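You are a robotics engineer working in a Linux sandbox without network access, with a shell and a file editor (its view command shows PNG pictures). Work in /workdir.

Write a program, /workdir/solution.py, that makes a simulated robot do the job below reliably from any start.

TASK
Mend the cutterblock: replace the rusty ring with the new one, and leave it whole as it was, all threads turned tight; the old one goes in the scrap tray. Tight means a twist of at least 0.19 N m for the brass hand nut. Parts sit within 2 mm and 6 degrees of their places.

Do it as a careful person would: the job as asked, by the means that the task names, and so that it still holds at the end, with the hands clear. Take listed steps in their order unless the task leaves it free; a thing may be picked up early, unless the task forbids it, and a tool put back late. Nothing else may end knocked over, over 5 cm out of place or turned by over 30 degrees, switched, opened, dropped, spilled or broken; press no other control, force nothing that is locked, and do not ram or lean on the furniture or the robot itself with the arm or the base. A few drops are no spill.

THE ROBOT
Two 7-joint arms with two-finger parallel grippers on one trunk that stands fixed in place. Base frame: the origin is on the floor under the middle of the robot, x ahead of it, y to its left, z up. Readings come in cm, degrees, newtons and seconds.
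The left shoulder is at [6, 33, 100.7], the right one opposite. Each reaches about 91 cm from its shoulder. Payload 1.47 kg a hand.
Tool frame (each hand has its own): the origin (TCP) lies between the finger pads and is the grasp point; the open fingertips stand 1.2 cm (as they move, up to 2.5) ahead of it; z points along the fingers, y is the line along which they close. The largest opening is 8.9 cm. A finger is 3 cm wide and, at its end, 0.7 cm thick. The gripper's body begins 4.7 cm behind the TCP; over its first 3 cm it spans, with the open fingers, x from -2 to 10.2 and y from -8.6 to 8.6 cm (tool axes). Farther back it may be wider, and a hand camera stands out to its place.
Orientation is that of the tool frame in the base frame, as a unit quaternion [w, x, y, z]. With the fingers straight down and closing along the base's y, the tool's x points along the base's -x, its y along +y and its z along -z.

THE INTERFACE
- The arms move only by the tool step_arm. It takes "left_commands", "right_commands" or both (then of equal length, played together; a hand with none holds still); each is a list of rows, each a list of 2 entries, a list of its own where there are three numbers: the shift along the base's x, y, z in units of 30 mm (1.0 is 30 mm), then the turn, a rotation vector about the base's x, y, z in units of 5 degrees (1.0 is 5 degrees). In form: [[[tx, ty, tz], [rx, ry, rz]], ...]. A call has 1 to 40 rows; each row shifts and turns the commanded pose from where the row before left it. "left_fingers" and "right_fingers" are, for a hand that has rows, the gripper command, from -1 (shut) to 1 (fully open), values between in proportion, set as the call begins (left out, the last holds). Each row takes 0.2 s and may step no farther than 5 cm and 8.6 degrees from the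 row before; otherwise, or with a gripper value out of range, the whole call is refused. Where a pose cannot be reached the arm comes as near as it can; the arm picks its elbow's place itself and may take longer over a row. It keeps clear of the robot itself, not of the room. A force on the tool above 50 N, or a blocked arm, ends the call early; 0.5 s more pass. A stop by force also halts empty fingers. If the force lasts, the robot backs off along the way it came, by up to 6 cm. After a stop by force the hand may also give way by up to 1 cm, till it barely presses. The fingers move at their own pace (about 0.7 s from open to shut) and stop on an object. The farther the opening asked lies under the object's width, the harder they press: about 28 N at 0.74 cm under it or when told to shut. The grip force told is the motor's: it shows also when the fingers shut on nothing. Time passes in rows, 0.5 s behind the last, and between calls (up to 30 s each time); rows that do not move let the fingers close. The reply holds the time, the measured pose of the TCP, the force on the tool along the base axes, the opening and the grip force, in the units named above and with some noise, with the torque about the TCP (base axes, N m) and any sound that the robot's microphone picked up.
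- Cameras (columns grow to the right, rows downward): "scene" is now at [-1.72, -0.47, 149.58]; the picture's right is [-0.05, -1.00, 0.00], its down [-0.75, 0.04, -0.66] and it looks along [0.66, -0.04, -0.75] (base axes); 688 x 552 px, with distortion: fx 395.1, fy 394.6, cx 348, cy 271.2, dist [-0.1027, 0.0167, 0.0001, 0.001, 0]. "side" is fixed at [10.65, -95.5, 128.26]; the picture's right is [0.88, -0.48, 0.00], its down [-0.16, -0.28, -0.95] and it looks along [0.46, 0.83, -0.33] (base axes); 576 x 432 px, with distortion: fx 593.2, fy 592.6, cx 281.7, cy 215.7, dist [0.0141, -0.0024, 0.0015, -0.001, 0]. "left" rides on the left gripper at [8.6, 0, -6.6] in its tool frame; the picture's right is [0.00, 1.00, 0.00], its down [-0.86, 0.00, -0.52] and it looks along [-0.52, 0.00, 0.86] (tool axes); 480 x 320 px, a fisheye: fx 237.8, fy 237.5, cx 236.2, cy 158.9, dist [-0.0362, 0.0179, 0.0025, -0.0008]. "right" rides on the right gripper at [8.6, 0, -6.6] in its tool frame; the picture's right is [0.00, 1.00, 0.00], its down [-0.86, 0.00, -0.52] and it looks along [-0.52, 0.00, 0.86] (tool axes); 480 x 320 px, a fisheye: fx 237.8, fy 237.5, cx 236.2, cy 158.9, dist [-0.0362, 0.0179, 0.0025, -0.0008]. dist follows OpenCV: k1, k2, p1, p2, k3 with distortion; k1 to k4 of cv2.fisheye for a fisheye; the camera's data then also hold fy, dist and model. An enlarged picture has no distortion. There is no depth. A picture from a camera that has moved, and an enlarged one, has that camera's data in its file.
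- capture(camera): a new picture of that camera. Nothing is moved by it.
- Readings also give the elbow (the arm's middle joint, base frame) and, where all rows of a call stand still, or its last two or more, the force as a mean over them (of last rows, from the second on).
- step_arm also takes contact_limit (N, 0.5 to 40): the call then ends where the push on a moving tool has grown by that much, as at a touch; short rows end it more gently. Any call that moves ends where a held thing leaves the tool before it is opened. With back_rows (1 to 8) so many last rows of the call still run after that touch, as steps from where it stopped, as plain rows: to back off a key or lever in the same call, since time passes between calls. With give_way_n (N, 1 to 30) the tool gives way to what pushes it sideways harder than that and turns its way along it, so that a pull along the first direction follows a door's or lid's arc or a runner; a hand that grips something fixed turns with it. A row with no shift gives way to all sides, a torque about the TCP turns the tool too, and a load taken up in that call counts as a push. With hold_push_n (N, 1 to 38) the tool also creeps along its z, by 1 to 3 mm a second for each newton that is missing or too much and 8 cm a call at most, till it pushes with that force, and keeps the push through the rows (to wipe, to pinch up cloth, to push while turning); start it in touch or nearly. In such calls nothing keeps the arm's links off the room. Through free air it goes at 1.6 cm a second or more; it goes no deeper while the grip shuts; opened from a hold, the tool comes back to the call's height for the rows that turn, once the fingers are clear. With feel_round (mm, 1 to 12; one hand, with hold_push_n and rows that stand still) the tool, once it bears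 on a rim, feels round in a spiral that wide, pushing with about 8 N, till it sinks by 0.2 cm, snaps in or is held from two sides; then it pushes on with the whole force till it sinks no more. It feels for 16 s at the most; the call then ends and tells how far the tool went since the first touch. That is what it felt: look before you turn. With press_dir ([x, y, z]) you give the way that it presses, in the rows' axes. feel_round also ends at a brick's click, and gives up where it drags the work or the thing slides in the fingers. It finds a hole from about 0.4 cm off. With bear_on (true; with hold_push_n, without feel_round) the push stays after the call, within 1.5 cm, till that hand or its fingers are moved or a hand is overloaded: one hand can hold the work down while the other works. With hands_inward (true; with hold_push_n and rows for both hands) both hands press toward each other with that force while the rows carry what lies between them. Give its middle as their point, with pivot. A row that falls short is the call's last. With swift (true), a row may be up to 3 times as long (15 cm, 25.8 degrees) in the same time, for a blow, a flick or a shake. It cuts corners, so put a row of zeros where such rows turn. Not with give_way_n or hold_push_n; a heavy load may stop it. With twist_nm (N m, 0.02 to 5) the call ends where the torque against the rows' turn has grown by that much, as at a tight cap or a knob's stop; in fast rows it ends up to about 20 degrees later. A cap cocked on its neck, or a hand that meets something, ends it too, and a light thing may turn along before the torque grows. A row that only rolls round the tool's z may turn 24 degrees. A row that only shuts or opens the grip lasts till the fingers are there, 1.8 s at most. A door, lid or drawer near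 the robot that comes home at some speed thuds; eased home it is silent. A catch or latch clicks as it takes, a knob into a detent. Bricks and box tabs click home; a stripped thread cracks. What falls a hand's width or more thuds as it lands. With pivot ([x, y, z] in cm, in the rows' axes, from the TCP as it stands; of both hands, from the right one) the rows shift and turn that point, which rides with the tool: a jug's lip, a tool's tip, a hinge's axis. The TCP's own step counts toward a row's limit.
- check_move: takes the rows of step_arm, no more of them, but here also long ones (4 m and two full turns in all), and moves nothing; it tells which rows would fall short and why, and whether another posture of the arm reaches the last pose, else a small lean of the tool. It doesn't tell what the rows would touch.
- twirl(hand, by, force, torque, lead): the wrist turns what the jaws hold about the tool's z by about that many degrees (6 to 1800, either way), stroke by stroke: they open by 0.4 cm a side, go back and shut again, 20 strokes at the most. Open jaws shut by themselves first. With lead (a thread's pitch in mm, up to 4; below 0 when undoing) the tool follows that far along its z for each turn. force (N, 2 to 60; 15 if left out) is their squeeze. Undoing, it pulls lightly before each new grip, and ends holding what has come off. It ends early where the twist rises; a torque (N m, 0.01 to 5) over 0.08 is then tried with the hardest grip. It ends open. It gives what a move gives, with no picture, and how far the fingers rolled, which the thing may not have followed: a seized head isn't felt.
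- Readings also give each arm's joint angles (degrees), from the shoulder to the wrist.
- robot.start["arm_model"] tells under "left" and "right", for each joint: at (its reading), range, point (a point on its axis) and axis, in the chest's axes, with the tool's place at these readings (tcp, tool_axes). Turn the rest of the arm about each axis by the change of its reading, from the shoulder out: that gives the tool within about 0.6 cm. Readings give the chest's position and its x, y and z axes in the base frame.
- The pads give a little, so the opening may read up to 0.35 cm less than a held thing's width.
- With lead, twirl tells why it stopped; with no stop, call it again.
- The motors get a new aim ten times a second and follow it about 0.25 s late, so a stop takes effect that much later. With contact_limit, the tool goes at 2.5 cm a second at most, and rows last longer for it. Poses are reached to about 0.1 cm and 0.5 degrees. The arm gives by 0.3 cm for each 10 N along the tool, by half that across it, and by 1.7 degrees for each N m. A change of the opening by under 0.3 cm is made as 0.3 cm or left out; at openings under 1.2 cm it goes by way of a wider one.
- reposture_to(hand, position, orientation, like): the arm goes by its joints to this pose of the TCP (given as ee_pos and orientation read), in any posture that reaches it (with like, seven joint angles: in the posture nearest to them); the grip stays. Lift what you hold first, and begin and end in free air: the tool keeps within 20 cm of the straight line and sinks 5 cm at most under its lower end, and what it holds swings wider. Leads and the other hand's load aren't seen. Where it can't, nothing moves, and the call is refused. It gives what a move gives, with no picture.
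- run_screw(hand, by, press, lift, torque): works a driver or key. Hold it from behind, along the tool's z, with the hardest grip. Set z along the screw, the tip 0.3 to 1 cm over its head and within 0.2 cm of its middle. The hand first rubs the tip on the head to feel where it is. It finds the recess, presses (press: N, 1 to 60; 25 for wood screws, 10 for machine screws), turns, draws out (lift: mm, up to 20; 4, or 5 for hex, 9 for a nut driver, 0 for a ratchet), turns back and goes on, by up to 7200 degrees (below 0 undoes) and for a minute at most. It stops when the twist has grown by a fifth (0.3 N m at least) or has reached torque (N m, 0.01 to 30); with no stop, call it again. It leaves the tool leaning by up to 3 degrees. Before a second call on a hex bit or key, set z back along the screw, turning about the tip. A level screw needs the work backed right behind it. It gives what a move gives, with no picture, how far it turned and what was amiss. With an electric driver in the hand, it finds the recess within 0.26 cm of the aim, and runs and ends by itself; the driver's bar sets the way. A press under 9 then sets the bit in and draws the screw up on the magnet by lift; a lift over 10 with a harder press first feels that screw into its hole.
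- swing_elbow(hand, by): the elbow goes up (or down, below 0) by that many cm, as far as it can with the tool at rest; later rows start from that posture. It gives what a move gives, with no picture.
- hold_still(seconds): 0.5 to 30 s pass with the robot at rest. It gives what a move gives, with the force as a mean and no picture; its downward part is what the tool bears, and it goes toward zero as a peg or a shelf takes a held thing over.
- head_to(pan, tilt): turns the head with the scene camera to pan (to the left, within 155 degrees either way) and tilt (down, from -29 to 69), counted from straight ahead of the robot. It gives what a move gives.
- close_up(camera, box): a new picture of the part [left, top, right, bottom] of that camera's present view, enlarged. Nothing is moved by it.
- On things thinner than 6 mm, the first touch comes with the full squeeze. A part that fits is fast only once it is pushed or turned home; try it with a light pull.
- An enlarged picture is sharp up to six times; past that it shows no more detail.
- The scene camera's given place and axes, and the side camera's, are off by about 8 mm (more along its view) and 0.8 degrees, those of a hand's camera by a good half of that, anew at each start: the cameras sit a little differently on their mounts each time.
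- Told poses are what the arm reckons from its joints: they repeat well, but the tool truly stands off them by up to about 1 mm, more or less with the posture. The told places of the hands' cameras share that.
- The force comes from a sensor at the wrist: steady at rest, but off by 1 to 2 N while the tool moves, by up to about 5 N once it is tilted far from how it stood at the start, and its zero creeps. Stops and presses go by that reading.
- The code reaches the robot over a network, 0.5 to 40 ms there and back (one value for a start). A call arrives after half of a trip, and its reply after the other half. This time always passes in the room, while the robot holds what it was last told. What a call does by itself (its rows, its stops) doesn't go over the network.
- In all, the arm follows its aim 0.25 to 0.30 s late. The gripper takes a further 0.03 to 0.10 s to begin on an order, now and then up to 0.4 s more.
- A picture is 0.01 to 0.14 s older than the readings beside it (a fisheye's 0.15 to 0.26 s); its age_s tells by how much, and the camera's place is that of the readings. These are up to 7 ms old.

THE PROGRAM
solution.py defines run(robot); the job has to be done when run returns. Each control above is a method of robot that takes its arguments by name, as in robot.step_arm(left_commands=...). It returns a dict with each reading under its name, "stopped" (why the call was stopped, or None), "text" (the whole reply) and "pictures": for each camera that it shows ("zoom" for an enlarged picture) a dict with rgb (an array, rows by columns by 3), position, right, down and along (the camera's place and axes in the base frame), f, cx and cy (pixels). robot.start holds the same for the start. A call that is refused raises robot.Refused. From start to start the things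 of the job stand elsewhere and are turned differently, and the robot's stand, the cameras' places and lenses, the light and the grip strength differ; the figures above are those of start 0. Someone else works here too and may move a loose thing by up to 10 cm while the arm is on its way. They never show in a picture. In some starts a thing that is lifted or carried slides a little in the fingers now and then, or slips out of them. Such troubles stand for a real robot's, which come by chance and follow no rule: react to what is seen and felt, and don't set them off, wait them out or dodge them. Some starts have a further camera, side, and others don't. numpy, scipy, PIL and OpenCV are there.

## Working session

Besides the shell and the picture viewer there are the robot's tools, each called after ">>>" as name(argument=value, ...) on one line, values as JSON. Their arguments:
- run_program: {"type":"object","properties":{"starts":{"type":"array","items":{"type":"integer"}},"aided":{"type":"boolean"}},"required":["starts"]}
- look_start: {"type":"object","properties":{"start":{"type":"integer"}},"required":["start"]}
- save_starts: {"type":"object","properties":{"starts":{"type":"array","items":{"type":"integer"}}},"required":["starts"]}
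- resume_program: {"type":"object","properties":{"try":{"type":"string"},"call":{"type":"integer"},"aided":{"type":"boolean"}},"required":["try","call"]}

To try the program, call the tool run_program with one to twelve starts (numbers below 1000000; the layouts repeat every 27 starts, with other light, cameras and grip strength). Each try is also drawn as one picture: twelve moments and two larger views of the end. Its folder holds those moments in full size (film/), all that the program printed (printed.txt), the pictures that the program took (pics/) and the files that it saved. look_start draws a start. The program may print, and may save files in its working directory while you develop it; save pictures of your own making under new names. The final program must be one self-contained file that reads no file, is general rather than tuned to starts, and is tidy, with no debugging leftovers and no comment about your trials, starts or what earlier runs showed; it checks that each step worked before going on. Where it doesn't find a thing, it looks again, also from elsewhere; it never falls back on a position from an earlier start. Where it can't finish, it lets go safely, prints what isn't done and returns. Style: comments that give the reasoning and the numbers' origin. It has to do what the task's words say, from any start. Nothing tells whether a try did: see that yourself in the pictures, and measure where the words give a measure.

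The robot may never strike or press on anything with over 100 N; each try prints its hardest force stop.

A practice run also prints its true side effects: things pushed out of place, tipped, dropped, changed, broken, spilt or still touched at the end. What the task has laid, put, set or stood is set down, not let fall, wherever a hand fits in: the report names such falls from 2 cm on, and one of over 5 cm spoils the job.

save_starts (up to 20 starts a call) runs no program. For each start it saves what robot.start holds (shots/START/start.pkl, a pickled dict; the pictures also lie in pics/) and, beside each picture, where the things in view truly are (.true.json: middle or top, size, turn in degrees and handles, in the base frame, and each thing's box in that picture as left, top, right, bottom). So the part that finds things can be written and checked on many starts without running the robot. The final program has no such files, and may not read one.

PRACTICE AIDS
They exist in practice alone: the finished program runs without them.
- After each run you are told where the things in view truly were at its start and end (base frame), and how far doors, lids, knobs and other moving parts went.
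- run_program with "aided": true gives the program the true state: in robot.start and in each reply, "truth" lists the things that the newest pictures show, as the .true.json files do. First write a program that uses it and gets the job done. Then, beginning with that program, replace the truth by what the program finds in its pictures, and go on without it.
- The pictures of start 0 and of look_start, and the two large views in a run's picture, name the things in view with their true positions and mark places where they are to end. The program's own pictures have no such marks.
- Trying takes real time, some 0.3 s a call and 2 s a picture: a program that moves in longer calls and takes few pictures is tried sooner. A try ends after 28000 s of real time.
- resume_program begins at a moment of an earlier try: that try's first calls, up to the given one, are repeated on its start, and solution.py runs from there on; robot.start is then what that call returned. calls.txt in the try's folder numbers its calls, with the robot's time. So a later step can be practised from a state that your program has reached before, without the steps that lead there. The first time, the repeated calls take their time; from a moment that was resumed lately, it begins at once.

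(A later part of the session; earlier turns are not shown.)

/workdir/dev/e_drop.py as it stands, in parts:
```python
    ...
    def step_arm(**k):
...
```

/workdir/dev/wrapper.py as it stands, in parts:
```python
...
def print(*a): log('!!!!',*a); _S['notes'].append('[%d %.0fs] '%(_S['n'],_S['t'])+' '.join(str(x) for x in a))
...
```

View /tmp/e48.png

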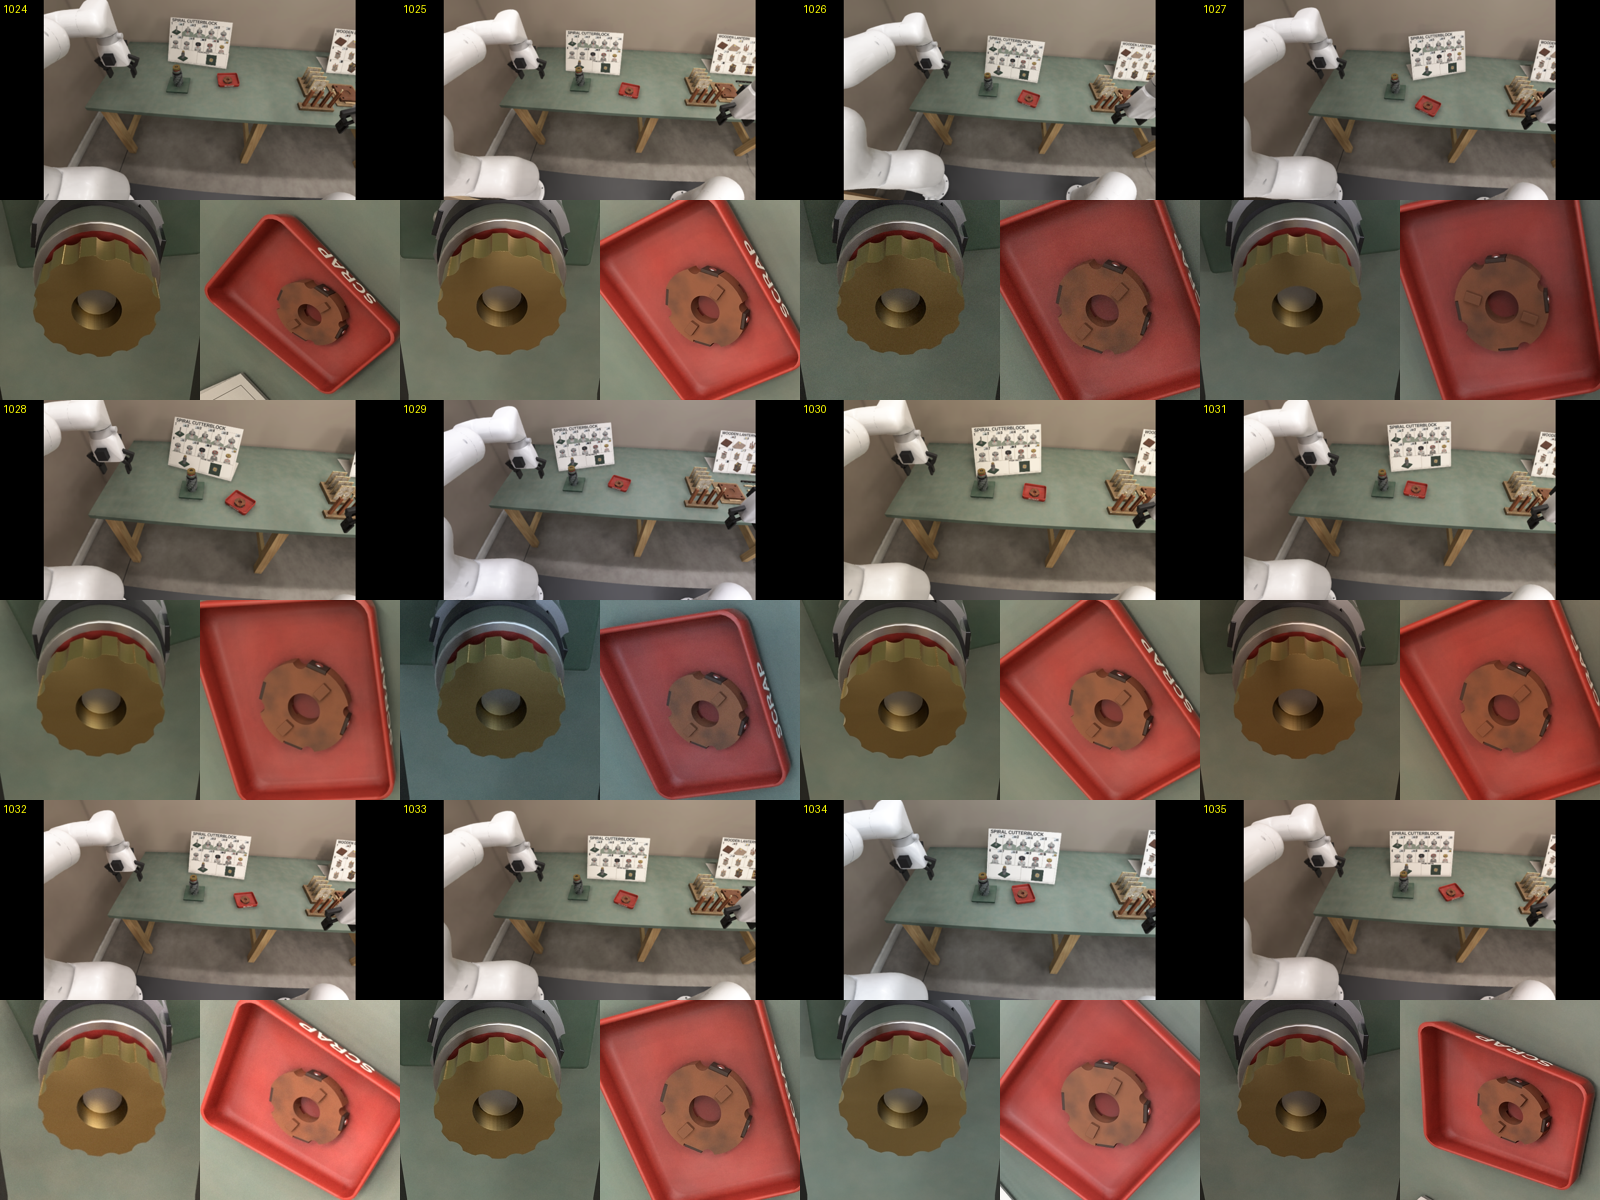

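```bash
cd /workdir && cat > dev/breakaway.py <<'EOF'
import numpy as np
from scipy.spatial.transform import Rotation
NUT=np.array([74.5,22.0])
def run(robot):
    r=robot.hold_still(seconds=0.5)
    def to(p,n,**k):
        nonlocal r
        d=(np.array(p)-r['left_ee_pos'])/3/n
        r=robot.step_arm(left_commands=[[list(d),[0,0,0]]]*n+[[[0,0,0],[0,0,0]]],**k)
    to([*NUT,96],15); to([*NUT,96],1,left_fingers=0.25); to([*NUT,90.3],10); to([*NUT,90.3],1)
    r=robot.step_arm(left_commands=[[[0,0,0],[0,0,0]]],left_fingers=-1)
    r=robot.hold_still(seconds=0.5); idle=r['left_wrist_torque'][2]; T=[]
    print('at',r['left_ee_pos'],'width',r['left_gripper_width'],'idle',idle)
    for i in range(40):
        r=robot.step_arm(left_commands=[[[0,0,0],[0,0,0.2]]])
        T.append('%.2f'%(r['left_wrist_torque'][2]-idle))
    print(' '.join(T))
EOF
cp dev/breakaway.py solution.py
```

```text
(no output)
```

>>> resume_program(try="048_start1024", call=404)

```text
start 1024: the program ran to its end; ended at 686 s after 47 calls; force stops 0; side effects: sh nut is still touched; picture: runs/049_start1024/film.png
truly, at the start (base frame, cm): ring middle [74.5, 22.0, 77.1], turned -70.0 degrees; ring middle [74.5, 22.0, 78.5], turned -50.0 degrees; ring middle [74.5, 22.0, 79.9], turned -30.0 degrees; ring middle [74.5, 22.0, 81.3], turned -10.0 degrees; ring middle [70.7, 6.6, 74.9], turned 125.0 degrees; ring middle [74.5, 22.0, 84.1], turned 30.0 degrees; top collar middle [74.5, 22.0, 85.2], turned 50.0 degrees; guide bearing middle [74.5, 22.0, 86.5], turned -90.0 degrees; brass hand nut middle [74.5, 22.0, 88.1], turned -90.0 degrees; rusty ring middle [74.5, 22.0, 82.7], turned 10.0 degrees; scrap tray top [81.3, -8.2, 74.4], turned -83.0 degrees
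truly, at the end (base frame, cm): ring middle [74.5, 22.0, 77.1], turned -69.0 degrees; ring middle [74.5, 22.0, 78.5], turned -49.0 degrees; ring middle [74.5, 22.0, 79.9], turned -28.0 degrees; ring middle [74.5, 22.0, 81.3], turned -7.0 degrees; ring middle [74.5, 22.0, 82.7], turned -168.0 degrees; ring middle [74.5, 22.0, 84.1], turned 31.0 degrees; top collar middle [74.5, 22.0, 85.2], turned 50.0 degrees; guide bearing middle [74.5, 22.0, 86.5], turned -91.0 degrees; brass hand nut middle [74.5, 22.0, 88.2], turned -124.0 degrees; rusty ring middle [81.1, -8.1, 75.3], turned -24.0 degrees; scrap tray top [81.3, -8.2, 74.4], turned -83.0 degrees; setting stand middle [74.5, 22.0, 81.2], turned -90.0 degrees; leaflet middle [105.5, 12.3, 87.3], turned -97.0 degrees; scrap tray middle [81.3, -8.2, 75.2], turned -83.0 degrees; grooved post middle [63.5, -50.5, 82.3], turned -90.0 degrees
at [74.61, 22.04, 90.33] width 4.21 idle 0.01
-0.28 -0.34 -0.33 -0.32 -0.30 -0.29 -0.29 -0.27 -0.25 -0.24 -0.23 -0.21 -0.19 -0.19 -0.16 -0.17 -0.15 -0.13 -0.12 -0.10 -0.09 -0.07 -0.06 -0.05 -0.05 -0.04 -0.05 -0.04 -0.05 -0.05 -0.04 -0.04 -0.04 -0.03 -0.04 -0.05 -0.05 -0.04 -0.05 -0.05
```

```bash
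cd /workdir && sed -i 's/^NUT=.*/NUT=np.array([69.5,12.0])/' dev/breakaway.py && cp dev/breakaway.py solution.py
```

```text
(no output)
```

>>> resume_program(try="048_start1028", call=348)

```text
start 1028: the program ran to its end; ended at 607 s after 47 calls; force stops 0; side effects: sh nut is still touched; picture: runs/050_start1028/film.png
truly, at the start (base frame, cm): ring middle [69.5, 12.0, 77.1], turned -70.0 degrees; ring middle [69.5, 12.0, 78.5], turned -50.0 degrees; ring middle [69.5, 12.0, 79.9], turned -30.0 degrees; ring middle [69.5, 12.0, 81.3], turned -10.0 degrees; ring middle [55.3, 2.1, 74.9], turned -127.0 degrees; ring middle [69.5, 12.0, 84.1], turned 30.0 degrees; top collar middle [69.5, 12.0, 85.2], turned 50.0 degrees; guide bearing middle [69.5, 12.0, 86.5], turned -90.0 degrees; brass hand nut middle [69.5, 12.0, 88.1], turned -90.0 degrees; rusty ring middle [69.5, 12.0, 82.7], turned 10.0 degrees; scrap tray top [62.5, -14.2, 74.4], turned -127.0 degrees
truly, at the end (base frame, cm): ring middle [69.5, 12.0, 77.1], turned -71.0 degrees; ring middle [69.5, 12.0, 78.5], turned -50.0 degrees; ring middle [69.5, 12.0, 79.9], turned -30.0 degrees; ring middle [69.5, 12.0, 81.3], turned -9.0 degrees; ring middle [69.5, 12.0, 82.7], turned -170.0 degrees; ring middle [69.5, 12.0, 84.1], turned 29.0 degrees; top collar middle [69.5, 12.0, 85.2], turned 49.0 degrees; guide bearing middle [69.5, 12.0, 86.5], turned -90.0 degrees; brass hand nut middle [69.5, 12.0, 88.2], turned 178.0 degrees; rusty ring middle [62.3, -14.1, 75.3], turned -20.0 degrees; scrap tray top [62.5, -14.3, 74.4], turned -127.0 degrees; setting stand middle [69.5, 12.0, 81.2], turned -90.0 degrees; leaflet middle [94.2, 7.6, 87.3], turned -106.0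 degrees; scrap tray middle [62.5, -14.3, 75.2], turned -127.0 degrees; grooved post middle [58.5, -60.5, 82.3], turned -90.0 degrees
at [69.47, 12.06, 90.38] width 4.16 idle -0.02
-0.32 -0.31 -0.31 -0.29 -0.27 -0.26 -0.23 -0.23 -0.21 -0.20 -0.18 -0.18 -0.16 -0.14 -0.14 -0.11 -0.10 -0.09 -0.07 -0.06 -0.05 -0.03 -0.03 -0.03 -0.02 -0.02 -0.02 -0.03 -0.02 -0.03 -0.03 -0.02 -0.03 -0.02 -0.03 -0.03 -0.02 -0.02 -0.02 -0.02
```

```bash
cd /workdir && cp dev/final_b.py solution.py && md5sum solution.py
```

```text
e7608df317b699f9a7a4dde4218ac9a2  solution.py
```

>>> run_program(starts=[1036,1037,1038,1039,1040,1041,1042,1043,1044,1045,1046,1047])

```text
start 1036: the program ran to its end; ended at 608 s after 386 calls; force stops 0; side effects: none; picture: runs/051_start1036/film.png
truly, at the start (base frame, cm): ring middle [69.5, 22.0, 77.1], turned -70.0 degrees; ring middle [69.5, 22.0, 78.5], turned -50.0 degrees; ring middle [69.5, 22.0, 79.9], turned -30.0 degrees; ring middle [69.5, 22.0, 81.3], turned -10.0 degrees; ring middle [82.1, 8.6, 74.9], turned -108.0 degrees; ring middle [69.5, 22.0, 84.1], turned 30.0 degrees; top collar middle [69.5, 22.0, 85.2], turned 50.0 degrees; guide bearing middle [69.5, 22.0, 86.5], turned -90.0 degrees; brass hand nut middle [69.5, 22.0, 88.1], turned -90.0 degrees; rusty ring middle [69.5, 22.0, 82.7], turned 10.0 degrees; scrap tray top [66.3, 2.9, 74.4], turned -99.0 degrees
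truly, at the end (base frame, cm): ring middle [69.5, 22.0, 77.1], turned -69.0 degrees; ring middle [69.5, 22.0, 78.5], turned -49.0 degrees; ring middle [69.5, 22.0, 79.9], turned -28.0 degrees; ring middle [69.5, 22.0, 81.3], turned -7.0 degrees; ring middle [69.5, 22.0, 82.7], turned -168.0 degrees; ring middle [69.5, 22.0, 84.1], turned 31.0 degrees; top collar middle [69.5, 22.0, 85.2], turned 50.0 degrees; guide bearing middle [69.5, 22.0, 86.5], turned -90.0 degrees; brass hand nut middle [69.5, 22.0, 88.2], turned 148.0 degrees; rusty ring middle [65.9, 3.1, 75.3], turned -61.0 degrees; scrap tray top [66.3, 2.9, 74.4], turned -99.0 degrees; setting stand middle [69.5, 22.0, 81.2], turned -90.0 degrees; grooved post middle [58.5, -50.5, 82.3], turned -90.0 degrees; grooved post middle [58.5, -55.5, 82.3], turned 0.0 degrees; grooved post middle [58.5, -60.5, 82.3], turned 90.0 degrees
Trying again: the rusty ring slipped out of the fingers
The cutterblock is mended.

start 1037: the program ran to its end; ended at 554 s after 342 calls; force stops 0; side effects: none; picture: runs/051_start1037/film.png
truly, at the start (base frame, cm): ring middle [69.5, 12.0, 77.1], turned -70.0 degrees; ring middle [69.5, 12.0, 78.5], turned -50.0 degrees; ring middle [69.5, 12.0, 79.9], turned -30.0 degrees; ring middle [69.5, 12.0, 81.3], turned -10.0 degrees; ring middle [69.0, 0.0, 74.9], turned 84.0 degrees; ring middle [69.5, 12.0, 84.1], turned 30.0 degrees; top collar middle [69.5, 12.0, 85.2], turned 50.0 degrees; guide bearing middle [69.5, 12.0, 86.5], turned -90.0 degrees; brass hand nut middle [69.5, 12.0, 88.1], turned -90.0 degrees; rusty ring middle [69.5, 12.0, 82.7], turned 10.0 degrees; scrap tray top [69.7, -18.2, 74.4], turned -82.0 degrees; scrap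 tray middle [69.7, -18.2, 75.2], turned -82.0 degrees; setting stand middle [69.5, 12.0, 81.2], turned -90.0 degrees
truly, at the end (base frame, cm): ring middle [69.5, 12.0, 77.1], turned -70.0 degrees; ring middle [69.5, 12.0, 78.5], turned -50.0 degrees; ring middle [69.5, 12.0, 79.9], turned -30.0 degrees; ring middle [69.5, 12.0, 81.3], turned -10.0 degrees; ring middle [69.5, 12.0, 82.7], turned 10.0 degrees; ring middle [69.5, 12.0, 84.1], turned 30.0 degrees; top collar middle [69.5, 12.0, 85.2], turned 51.0 degrees; guide bearing middle [69.5, 12.0, 86.5], turned -89.0 degrees; brass hand nut middle [69.5, 12.0, 88.2], turned 130.0 degrees; rusty ring middle [69.6, -18.4, 75.3], turned -18.0 degrees; scrap tray top [69.7, -18.2, 74.4], turned -82.0 degrees; grooved post middle [58.5, -60.5, 82.3], turned -90.0 degrees; setting stand middle [69.5, 12.0, 81.2], turned -90.0 degrees
The cutterblock is mended.

start 1038: the program ran to its end; ended at 544 s after 341 calls; force stops 0; side effects: none; picture: runs/051_start1038/film.png
truly, at the start (base frame, cm): ring middle [69.5, 27.0, 77.1], turned -70.0 degrees; ring middle [69.5, 27.0, 78.5], turned -50.0 degrees; ring middle [69.5, 27.0, 79.9], turned -30.0 degrees; ring middle [69.5, 27.0, 81.3], turned -10.0 degrees; ring middle [55.5, 21.5, 74.9], turned -46.0 degrees; ring middle [69.5, 27.0, 84.1], turned 30.0 degrees; top collar middle [69.5, 27.0, 85.2], turned 50.0 degrees; guide bearing middle [69.5, 27.0, 86.5], turned -90.0 degrees; brass hand nut middle [69.5, 27.0, 88.1], turned -90.0 degrees; rusty ring middle [69.5, 27.0, 82.7], turned 10.0 degrees; scrap tray top [64.9, -2.0, 74.4], turned -69.0 degrees
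truly, at the end (base frame, cm): ring middle [69.5, 27.0, 77.1], turned -70.0 degrees; ring middle [69.5, 27.0, 78.5], turned -50.0 degrees; ring middle [69.5, 27.0, 79.9], turned -30.0 degrees; ring middle [69.5, 27.0, 81.3], turned -10.0 degrees; ring middle [69.5, 27.0, 82.7], turned -170.0 degrees; ring middle [69.5, 27.0, 84.1], turned 30.0 degrees; top collar middle [69.5, 27.0, 85.2], turned 49.0 degrees; guide bearing middle [69.5, 27.0, 86.5], turned -90.0 degrees; brass hand nut middle [69.5, 27.0, 88.2], turned 144.0 degrees; rusty ring middle [64.9, -2.0, 75.3], turned -26.0 degrees; scrap tray top [64.9, -2.0, 74.4], turned -69.0 degrees; setting stand middle [69.5, 27.0, 81.2], turned -90.0 degrees; grooved post middle [58.5, -45.5, 82.3], turned -90.0 degrees; grooved post middle [58.5, -50.5, 82.3], turned 0.0 degrees; grooved post middle [58.5, -55.5, 82.3], turned 90.0 degrees; grooved post middle [58.5, -60.5, 82.3], turned -180.0 degrees
The cutterblock is mended.

start 1039: the program ran to its end; ended at 631 s after 383 calls; force stops 0; side effects: none; picture: runs/051_start1039/film.png
truly, at the start (base frame, cm): ring middle [69.5, 17.0, 77.1], turned -70.0 degrees; ring middle [69.5, 17.0, 78.5], turned -50.0 degrees; ring middle [69.5, 17.0, 79.9], turned -30.0 degrees; ring middle [69.5, 17.0, 81.3], turned -10.0 degrees; ring middle [54.5, 5.0, 74.9], turned -166.0 degrees; ring middle [69.5, 17.0, 84.1], turned 30.0 degrees; top collar middle [69.5, 17.0, 85.2], turned 50.0 degrees; guide bearing middle [69.5, 17.0, 86.5], turned -90.0 degrees; brass hand nut middle [69.5, 17.0, 88.1], turned -90.0 degrees; rusty ring middle [69.5, 17.0, 82.7], turned 10.0 degrees; scrap tray top [62.4, -7.6, 74.4], turned -95.0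 degrees; scrap tray middle [62.4, -7.6, 75.2], turned -95.0 degrees
truly, at the end (base frame, cm): ring middle [69.5, 17.0, 77.1], turned -70.0 degrees; ring middle [69.5, 17.0, 78.5], turned -49.0 degrees; ring middle [69.5, 17.0, 79.9], turned -28.0 degrees; ring middle [69.5, 17.0, 81.3], turned -8.0 degrees; ring middle [69.5, 17.0, 82.7], turned -169.0 degrees; ring middle [69.5, 17.0, 84.1], turned 31.0 degrees; top collar middle [69.5, 17.0, 85.2], turned 50.0 degrees; guide bearing middle [69.5, 17.0, 86.5], turned -94.0 degrees; brass hand nut middle [69.5, 17.0, 88.2], turned 12.0 degrees; rusty ring middle [62.7, -7.6, 75.3], turned -61.0 degrees; scrap tray top [62.4, -7.6, 74.4], turned -95.0 degrees; setting stand middle [69.5, 17.0, 81.2], turned -90.0 degrees; grooved post middle [58.5, -55.5, 82.3], turned -90.0 degrees; grooved post middle [58.5, -60.5, 82.3], turned 0.0 degrees
Trying again: the collar slipped out of the fingers
Trying again: the nut slipped out of the fingers
The cutterblock is mended.

start 1040: the program ran to its end; ended at 561 s after 354 calls; force stops 0; side effects: none; picture: runs/051_start1040/film.png
truly, at the start (base frame, cm): ring middle [74.5, 22.0, 77.1], turned -70.0 degrees; ring middle [74.5, 22.0, 78.5], turned -50.0 degrees; ring middle [74.5, 22.0, 79.9], turned -30.0 degrees; ring middle [74.5, 22.0, 81.3], turned -10.0 degrees; ring middle [68.6, 7.6, 74.9], turned 164.0 degrees; ring middle [74.5, 22.0, 84.1], turned 30.0 degrees; top collar middle [74.5, 22.0, 85.2], turned 50.0 degrees; guide bearing middle [74.5, 22.0, 86.5], turned -90.0 degrees; brass hand nut middle [74.5, 22.0, 88.1], turned -90.0 degrees; rusty ring middle [74.5, 22.0, 82.7], turned 10.0 degrees; scrap tray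 top [74.9, -6.3, 74.4], turned -73.0 degrees
truly, at the end (base frame, cm): ring middle [74.5, 22.0, 77.1], turned -70.0 degrees; ring middle [74.5, 22.0, 78.5], turned -50.0 degrees; ring middle [74.5, 22.0, 79.9], turned -30.0 degrees; ring middle [74.5, 22.0, 81.3], turned -10.0 degrees; ring middle [74.5, 22.0, 82.7], turned -170.0 degrees; ring middle [74.5, 22.0, 84.1], turned -150.0 degrees; top collar middle [74.5, 22.0, 85.2], turned 50.0 degrees; guide bearing middle [74.5, 22.0, 86.5], turned -90.0 degrees; brass hand nut middle [74.5, 22.0, 88.2], turned 152.0 degrees; rusty ring middle [75.0, -6.3, 75.3], turned -9.0 degrees; scrap tray top [74.9, -6.3, 74.4], turned -73.0 degrees; setting stand middle [74.5, 22.0, 81.2], turned -90.0 degrees; grooved post middle [63.5, -50.5, 82.3], turned -90.0 degrees
The cutterblock is mended.

start 1041: the program ran to its end; ended at 575 s after 346 calls; force stops 0; side effects: none; picture: runs/051_start1041/film.png
truly, at the start (base frame, cm): ring middle [69.5, 17.0, 77.1], turned -70.0 degrees; ring middle [69.5, 17.0, 78.5], turned -50.0 degrees; ring middle [69.5, 17.0, 79.9], turned -30.0 degrees; ring middle [69.5, 17.0, 81.3], turned -10.0 degrees; ring middle [58.8, 2.9, 74.9], turned -135.0 degrees; ring middle [69.5, 17.0, 84.1], turned 30.0 degrees; top collar middle [69.5, 17.0, 85.2], turned 50.0 degrees; guide bearing middle [69.5, 17.0, 86.5], turned -90.0 degrees; brass hand nut middle [69.5, 17.0, 88.1], turned -90.0 degrees; rusty ring middle [69.5, 17.0, 82.7], turned 10.0 degrees; scrap tray top [59.6, -14.9, 74.4], turned -107.0 degrees; scrap tray middle [59.6, -14.9, 75.2], turned -107.0 degrees
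truly, at the end (base frame, cm): ring middle [69.5, 17.0, 77.1], turned -69.0 degrees; ring middle [69.5, 17.0, 78.5], turned -49.0 degrees; ring middle [69.5, 17.0, 79.9], turned -28.0 degrees; ring middle [69.5, 17.0, 81.3], turned -8.0 degrees; ring middle [69.5, 17.0, 82.7], turned -168.0 degrees; ring middle [69.5, 17.0, 84.1], turned 31.0 degrees; top collar middle [69.5, 17.0, 85.2], turned 50.0 degrees; guide bearing middle [69.5, 17.0, 86.5], turned -87.0 degrees; brass hand nut middle [69.5, 17.0, 88.2], turned 136.0 degrees; rusty ring middle [59.3, -14.8, 75.3], turned -21.0 degrees; scrap tray top [59.6, -14.9, 74.4], turned -107.0 degrees; setting stand middle [69.5, 17.0, 81.2], turned -90.0 degrees; grooved post middle [58.5, -55.5, 82.3], turned -90.0 degrees; grooved post middle [58.5, -60.5, 82.3], turned 0.0 degrees
The cutterblock is mended.

start 1042: the program ran to its end; ended at 588 s after 362 calls; force stops 0; side effects: none; picture: runs/051_start1042/film.png
truly, at the start (base frame, cm): ring middle [69.5, 7.0, 77.1], turned -70.0 degrees; ring middle [69.5, 7.0, 78.5], turned -50.0 degrees; ring middle [69.5, 7.0, 79.9], turned -30.0 degrees; ring middle [69.5, 7.0, 81.3], turned -10.0 degrees; ring middle [75.8, -6.1, 74.9], turned 172.0 degrees; ring middle [69.5, 7.0, 84.1], turned 30.0 degrees; top collar middle [69.5, 7.0, 85.2], turned 50.0 degrees; guide bearing middle [69.5, 7.0, 86.5], turned -90.0 degrees; brass hand nut middle [69.5, 7.0, 88.1], turned -90.0 degrees; rusty ring middle [69.5, 7.0, 82.7], turned 10.0 degrees; scrap tray top [60.5, -12.7, 74.4], turned -165.0 degrees; scrap tray middle [60.5, -12.7, 75.2], turned -165.0 degrees
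truly, at the end (base frame, cm): ring middle [69.5, 7.0, 77.1], turned -70.0 degrees; ring middle [69.5, 7.0, 78.5], turned -50.0 degrees; ring middle [69.5, 7.0, 79.9], turned -30.0 degrees; ring middle [69.5, 7.0, 81.3], turned -10.0 degrees; ring middle [69.5, 7.0, 82.7], turned -170.0 degrees; ring middle [69.5, 7.0, 84.1], turned 30.0 degrees; top collar middle [69.5, 7.0, 85.2], turned 50.0 degrees; guide bearing middle [69.5, 7.0, 86.5], turned -90.0 degrees; brass hand nut middle [69.5, 7.0, 88.2], turned 36.0 degrees; rusty ring middle [60.4, -12.4, 75.3], turned -34.0 degrees; scrap tray top [60.5, -12.7, 74.4], turned -165.0 degrees
The cutterblock is mended.

start 1043: the program ran to its end; ended at 572 s after 348 calls; force stops 0; side effects: none; picture: runs/051_start1043/film.png
truly, at the start (base frame, cm): ring middle [74.5, 22.0, 77.1], turned -70.0 degrees; ring middle [74.5, 22.0, 78.5], turned -50.0 degrees; ring middle [74.5, 22.0, 79.9], turned -30.0 degrees; ring middle [74.5, 22.0, 81.3], turned -10.0 degrees; ring middle [61.6, 11.4, 74.9], turned 136.0 degrees; ring middle [74.5, 22.0, 84.1], turned 30.0 degrees; top collar middle [74.5, 22.0, 85.2], turned 50.0 degrees; guide bearing middle [74.5, 22.0, 86.5], turned -90.0 degrees; brass hand nut middle [74.5, 22.0, 88.1], turned -90.0 degrees; rusty ring middle [74.5, 22.0, 82.7], turned 10.0 degrees; scrap tray top [73.2, -3.0, 74.4], turned -78.0 degrees
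truly, at the end (base frame, cm): ring middle [74.5, 22.0, 77.1], turned -71.0 degrees; ring middle [74.5, 22.0, 78.5], turned -51.0 degrees; ring middle [74.5, 22.0, 79.9], turned -32.0 degrees; ring middle [74.5, 22.0, 81.3], turned -12.0 degrees; ring middle [74.5, 22.0, 82.7], turned -171.0 degrees; ring middle [74.5, 22.0, 84.1], turned 29.0 degrees; top collar middle [74.5, 22.0, 85.2], turned 50.0 degrees; guide bearing middle [74.5, 22.0, 86.5], turned -92.0 degrees; brass hand nut middle [74.5, 22.0, 88.2], turned 57.0 degrees; rusty ring middle [73.2, -2.8, 75.3], turned -9.0 degrees; scrap tray top [73.2, -3.0, 74.4], turned -78.0 degrees; setting stand middle [74.5, 22.0, 81.2], turned -90.0 degrees; grooved post middle [63.5, -50.5, 82.3], turned -90.0 degrees
The cutterblock is mended.

start 1044: the program ran to its end; ended at 577 s after 355 calls; force stops 0; side effects: none; picture: runs/051_start1044/film.png
truly, at the start (base frame, cm): ring middle [69.5, 27.0, 77.1], turned -70.0 degrees; ring middle [69.5, 27.0, 78.5], turned -50.0 degrees; ring middle [69.5, 27.0, 79.9], turned -30.0 degrees; ring middle [69.5, 27.0, 81.3], turned -10.0 degrees; ring middle [67.1, 13.4, 74.9], turned -141.0 degrees; ring middle [69.5, 27.0, 84.1], turned 30.0 degrees; top collar middle [69.5, 27.0, 85.2], turned 50.0 degrees; guide bearing middle [69.5, 27.0, 86.5], turned -90.0 degrees; brass hand nut middle [69.5, 27.0, 88.1], turned -90.0 degrees; rusty ring middle [69.5, 27.0, 82.7], turned 10.0 degrees; scrap tray top [58.4, -0.1, 74.4], turned -107.0 degrees; scrap tray middle [58.4, -0.1, 75.2], turned -107.0 degrees
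truly, at the end (base frame, cm): ring middle [69.5, 27.0, 77.1], turned -70.0 degrees; ring middle [69.5, 27.0, 78.5], turned -49.0 degrees; ring middle [69.5, 27.0, 79.9], turned -29.0 degrees; ring middle [69.5, 27.0, 81.3], turned -9.0 degrees; ring middle [69.5, 27.0, 82.7], turned -169.0 degrees; ring middle [69.5, 27.0, 84.1], turned -150.0 degrees; top collar middle [69.5, 27.0, 85.2], turned 49.0 degrees; guide bearing middle [69.5, 27.0, 86.5], turned -92.0 degrees; brass hand nut middle [69.5, 27.0, 88.2], turned 125.0 degrees; rusty ring middle [58.4, 0.1, 75.3], turned -27.0 degrees; scrap tray top [58.4, -0.1, 74.4], turned -107.0 degrees; setting stand middle [69.5, 27.0, 81.2], turned -90.0 degrees; grooved post middle [58.5, -45.5, 82.3], turned -90.0 degrees; grooved post middle [58.5, -50.5, 82.3], turned 0.0 degrees; grooved post middle [58.5, -55.5, 82.3], turned 90.0 degrees; grooved post middle [58.5, -60.5, 82.3], turned -180.0 degrees
The cutterblock is mended.

start 1045: the program ran to its end; ended at 551 s after 344 calls; force stops 0; side effects: none; picture: runs/051_start1045/film.png
truly, at the start (base frame, cm): ring middle [69.5, 7.0, 77.1], turned -70.0 degrees; ring middle [69.5, 7.0, 78.5], turned -50.0 degrees; ring middle [69.5, 7.0, 79.9], turned -30.0 degrees; ring middle [69.5, 7.0, 81.3], turned -10.0 degrees; ring middle [59.9, -7.8, 74.9], turned -142.0 degrees; ring middle [69.5, 7.0, 84.1], turned 30.0 degrees; top collar middle [69.5, 7.0, 85.2], turned 50.0 degrees; guide bearing middle [69.5, 7.0, 86.5], turned -90.0 degrees; brass hand nut middle [69.5, 7.0, 88.1], turned -90.0 degrees; rusty ring middle [69.5, 7.0, 82.7], turned 10.0 degrees; scrap tray top [68.1, -24.5, 74.4], turned -112.0 degrees
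truly, at the end (base frame, cm): ring middle [69.5, 7.0, 77.1], turned -70.0 degrees; ring middle [69.5, 7.0, 78.5], turned -50.0 degrees; ring middle [69.5, 7.0, 79.9], turned -30.0 degrees; ring middle [69.5, 7.0, 81.3], turned -10.0 degrees; ring middle [69.5, 7.0, 82.7], turned -171.0 degrees; ring middle [69.5, 7.0, 84.1], turned 29.0 degrees; top collar middle [69.5, 7.0, 85.2], turned 48.0 degrees; guide bearing middle [69.5, 7.0, 86.5], turned -90.0 degrees; brass hand nut middle [69.5, 7.0, 88.2], turned 125.0 degrees; rusty ring middle [67.9, -24.6, 75.3], turned -38.0 degrees; scrap tray top [68.1, -24.5, 74.4], turned -112.0 degrees
The cutterblock is mended.

start 1046: the program ran to its end; ended at 613 s after 364 calls; force stops 0; side effects: none; picture: runs/051_start1046/film.png
truly, at the start (base frame, cm): ring middle [69.5, 17.0, 77.1], turned -70.0 degrees; ring middle [69.5, 17.0, 78.5], turned -50.0 degrees; ring middle [69.5, 17.0, 79.9], turned -30.0 degrees; ring middle [69.5, 17.0, 81.3], turned -10.0 degrees; ring middle [75.9, 0.3, 74.9], turned 77.0 degrees; ring middle [69.5, 17.0, 84.1], turned 30.0 degrees; top collar middle [69.5, 17.0, 85.2], turned 50.0 degrees; guide bearing middle [69.5, 17.0, 86.5], turned -90.0 degrees; brass hand nut middle [69.5, 17.0, 88.1], turned -90.0 degrees; rusty ring middle [69.5, 17.0, 82.7], turned 10.0 degrees; scrap tray top [59.6, -10.6, 74.4], turned -77.0 degrees; scrap tray middle [59.6, -10.6, 75.2], turned -77.0 degrees; setting stand middle [69.5, 17.0, 81.2], turned -90.0 degrees
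truly, at the end (base frame, cm): ring middle [69.5, 17.0, 77.1], turned -71.0 degrees; ring middle [69.5, 17.0, 78.5], turned -50.0 degrees; ring middle [69.5, 17.0, 79.9], turned -30.0 degrees; ring middle [69.5, 17.0, 81.3], turned -9.0 degrees; ring middle [69.5, 17.0, 82.7], turned 10.0 degrees; ring middle [69.5, 17.0, 84.1], turned 29.0 degrees; top collar middle [69.5, 17.0, 85.2], turned 48.0 degrees; guide bearing middle [69.5, 17.0, 86.5], turned -91.0 degrees; brass hand nut middle [69.5, 17.0, 88.2], turned 136.0 degrees; rusty ring middle [59.6, -10.7, 75.3], turned -34.0 degrees; scrap tray top [59.6, -10.6, 74.4], turned -77.0 degrees; setting stand middle [69.5, 17.0, 81.2], turned -90.0 degrees; grooved post middle [58.5, -55.5, 82.3], turned -90.0 degrees; grooved post middle [58.5, -60.5, 82.3], turned 0.0 degrees
The cutterblock is mended.

start 1047: the program ran to its end; ended at 547 s after 346 calls; force stops 0; side effects: none; picture: runs/051_start1047/film.png
truly, at the start (base frame, cm): ring middle [69.5, 22.0, 77.1], turned -70.0 degrees; ring middle [69.5, 22.0, 78.5], turned -50.0 degrees; ring middle [69.5, 22.0, 79.9], turned -30.0 degrees; ring middle [69.5, 22.0, 81.3], turned -10.0 degrees; ring middle [55.7, -1.5, 74.9], turned -89.0 degrees; ring middle [69.5, 22.0, 84.1], turned 30.0 degrees; top collar middle [69.5, 22.0, 85.2], turned 50.0 degrees; guide bearing middle [69.5, 22.0, 86.5], turned -90.0 degrees; brass hand nut middle [69.5, 22.0, 88.1], turned -90.0 degrees; rusty ring middle [69.5, 22.0, 82.7], turned 10.0 degrees; scrap tray top [69.2, 0.2, 74.4], turned -17.0 degrees; setting stand middle [69.5, 22.0, 81.2], turned -90.0 degrees
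truly, at the end (base frame, cm): ring middle [69.5, 22.0, 77.1], turned -71.0 degrees; ring middle [69.5, 22.0, 78.5], turned -51.0 degrees; ring middle [69.5, 22.0, 79.9], turned -30.0 degrees; ring middle [69.5, 22.0, 81.3], turned -10.0 degrees; ring middle [69.5, 22.0, 82.7], turned -171.0 degrees; ring middle [69.5, 22.0, 84.1], turned 28.0 degrees; top collar middle [69.5, 22.0, 85.2], turned 47.0 degrees; guide bearing middle [69.5, 22.0, 86.5], turned -90.0 degrees; brass hand nut middle [69.5, 22.0, 88.2], turned 157.0 degrees; rusty ring middle [69.0, 0.6, 75.3], turned 24.0 degrees; scrap tray top [69.2, 0.2, 74.4], turned -17.0 degrees; setting stand middle [69.5, 22.0, 81.2], turned -90.0 degrees; grooved post middle [58.5, -50.5, 82.3], turned -90.0 degrees; grooved post middle [58.5, -55.5, 82.3], turned 0.0 degrees; grooved post middle [58.5, -60.5, 82.3], turned 90.0 degrees
The cutterblock is mended.
```

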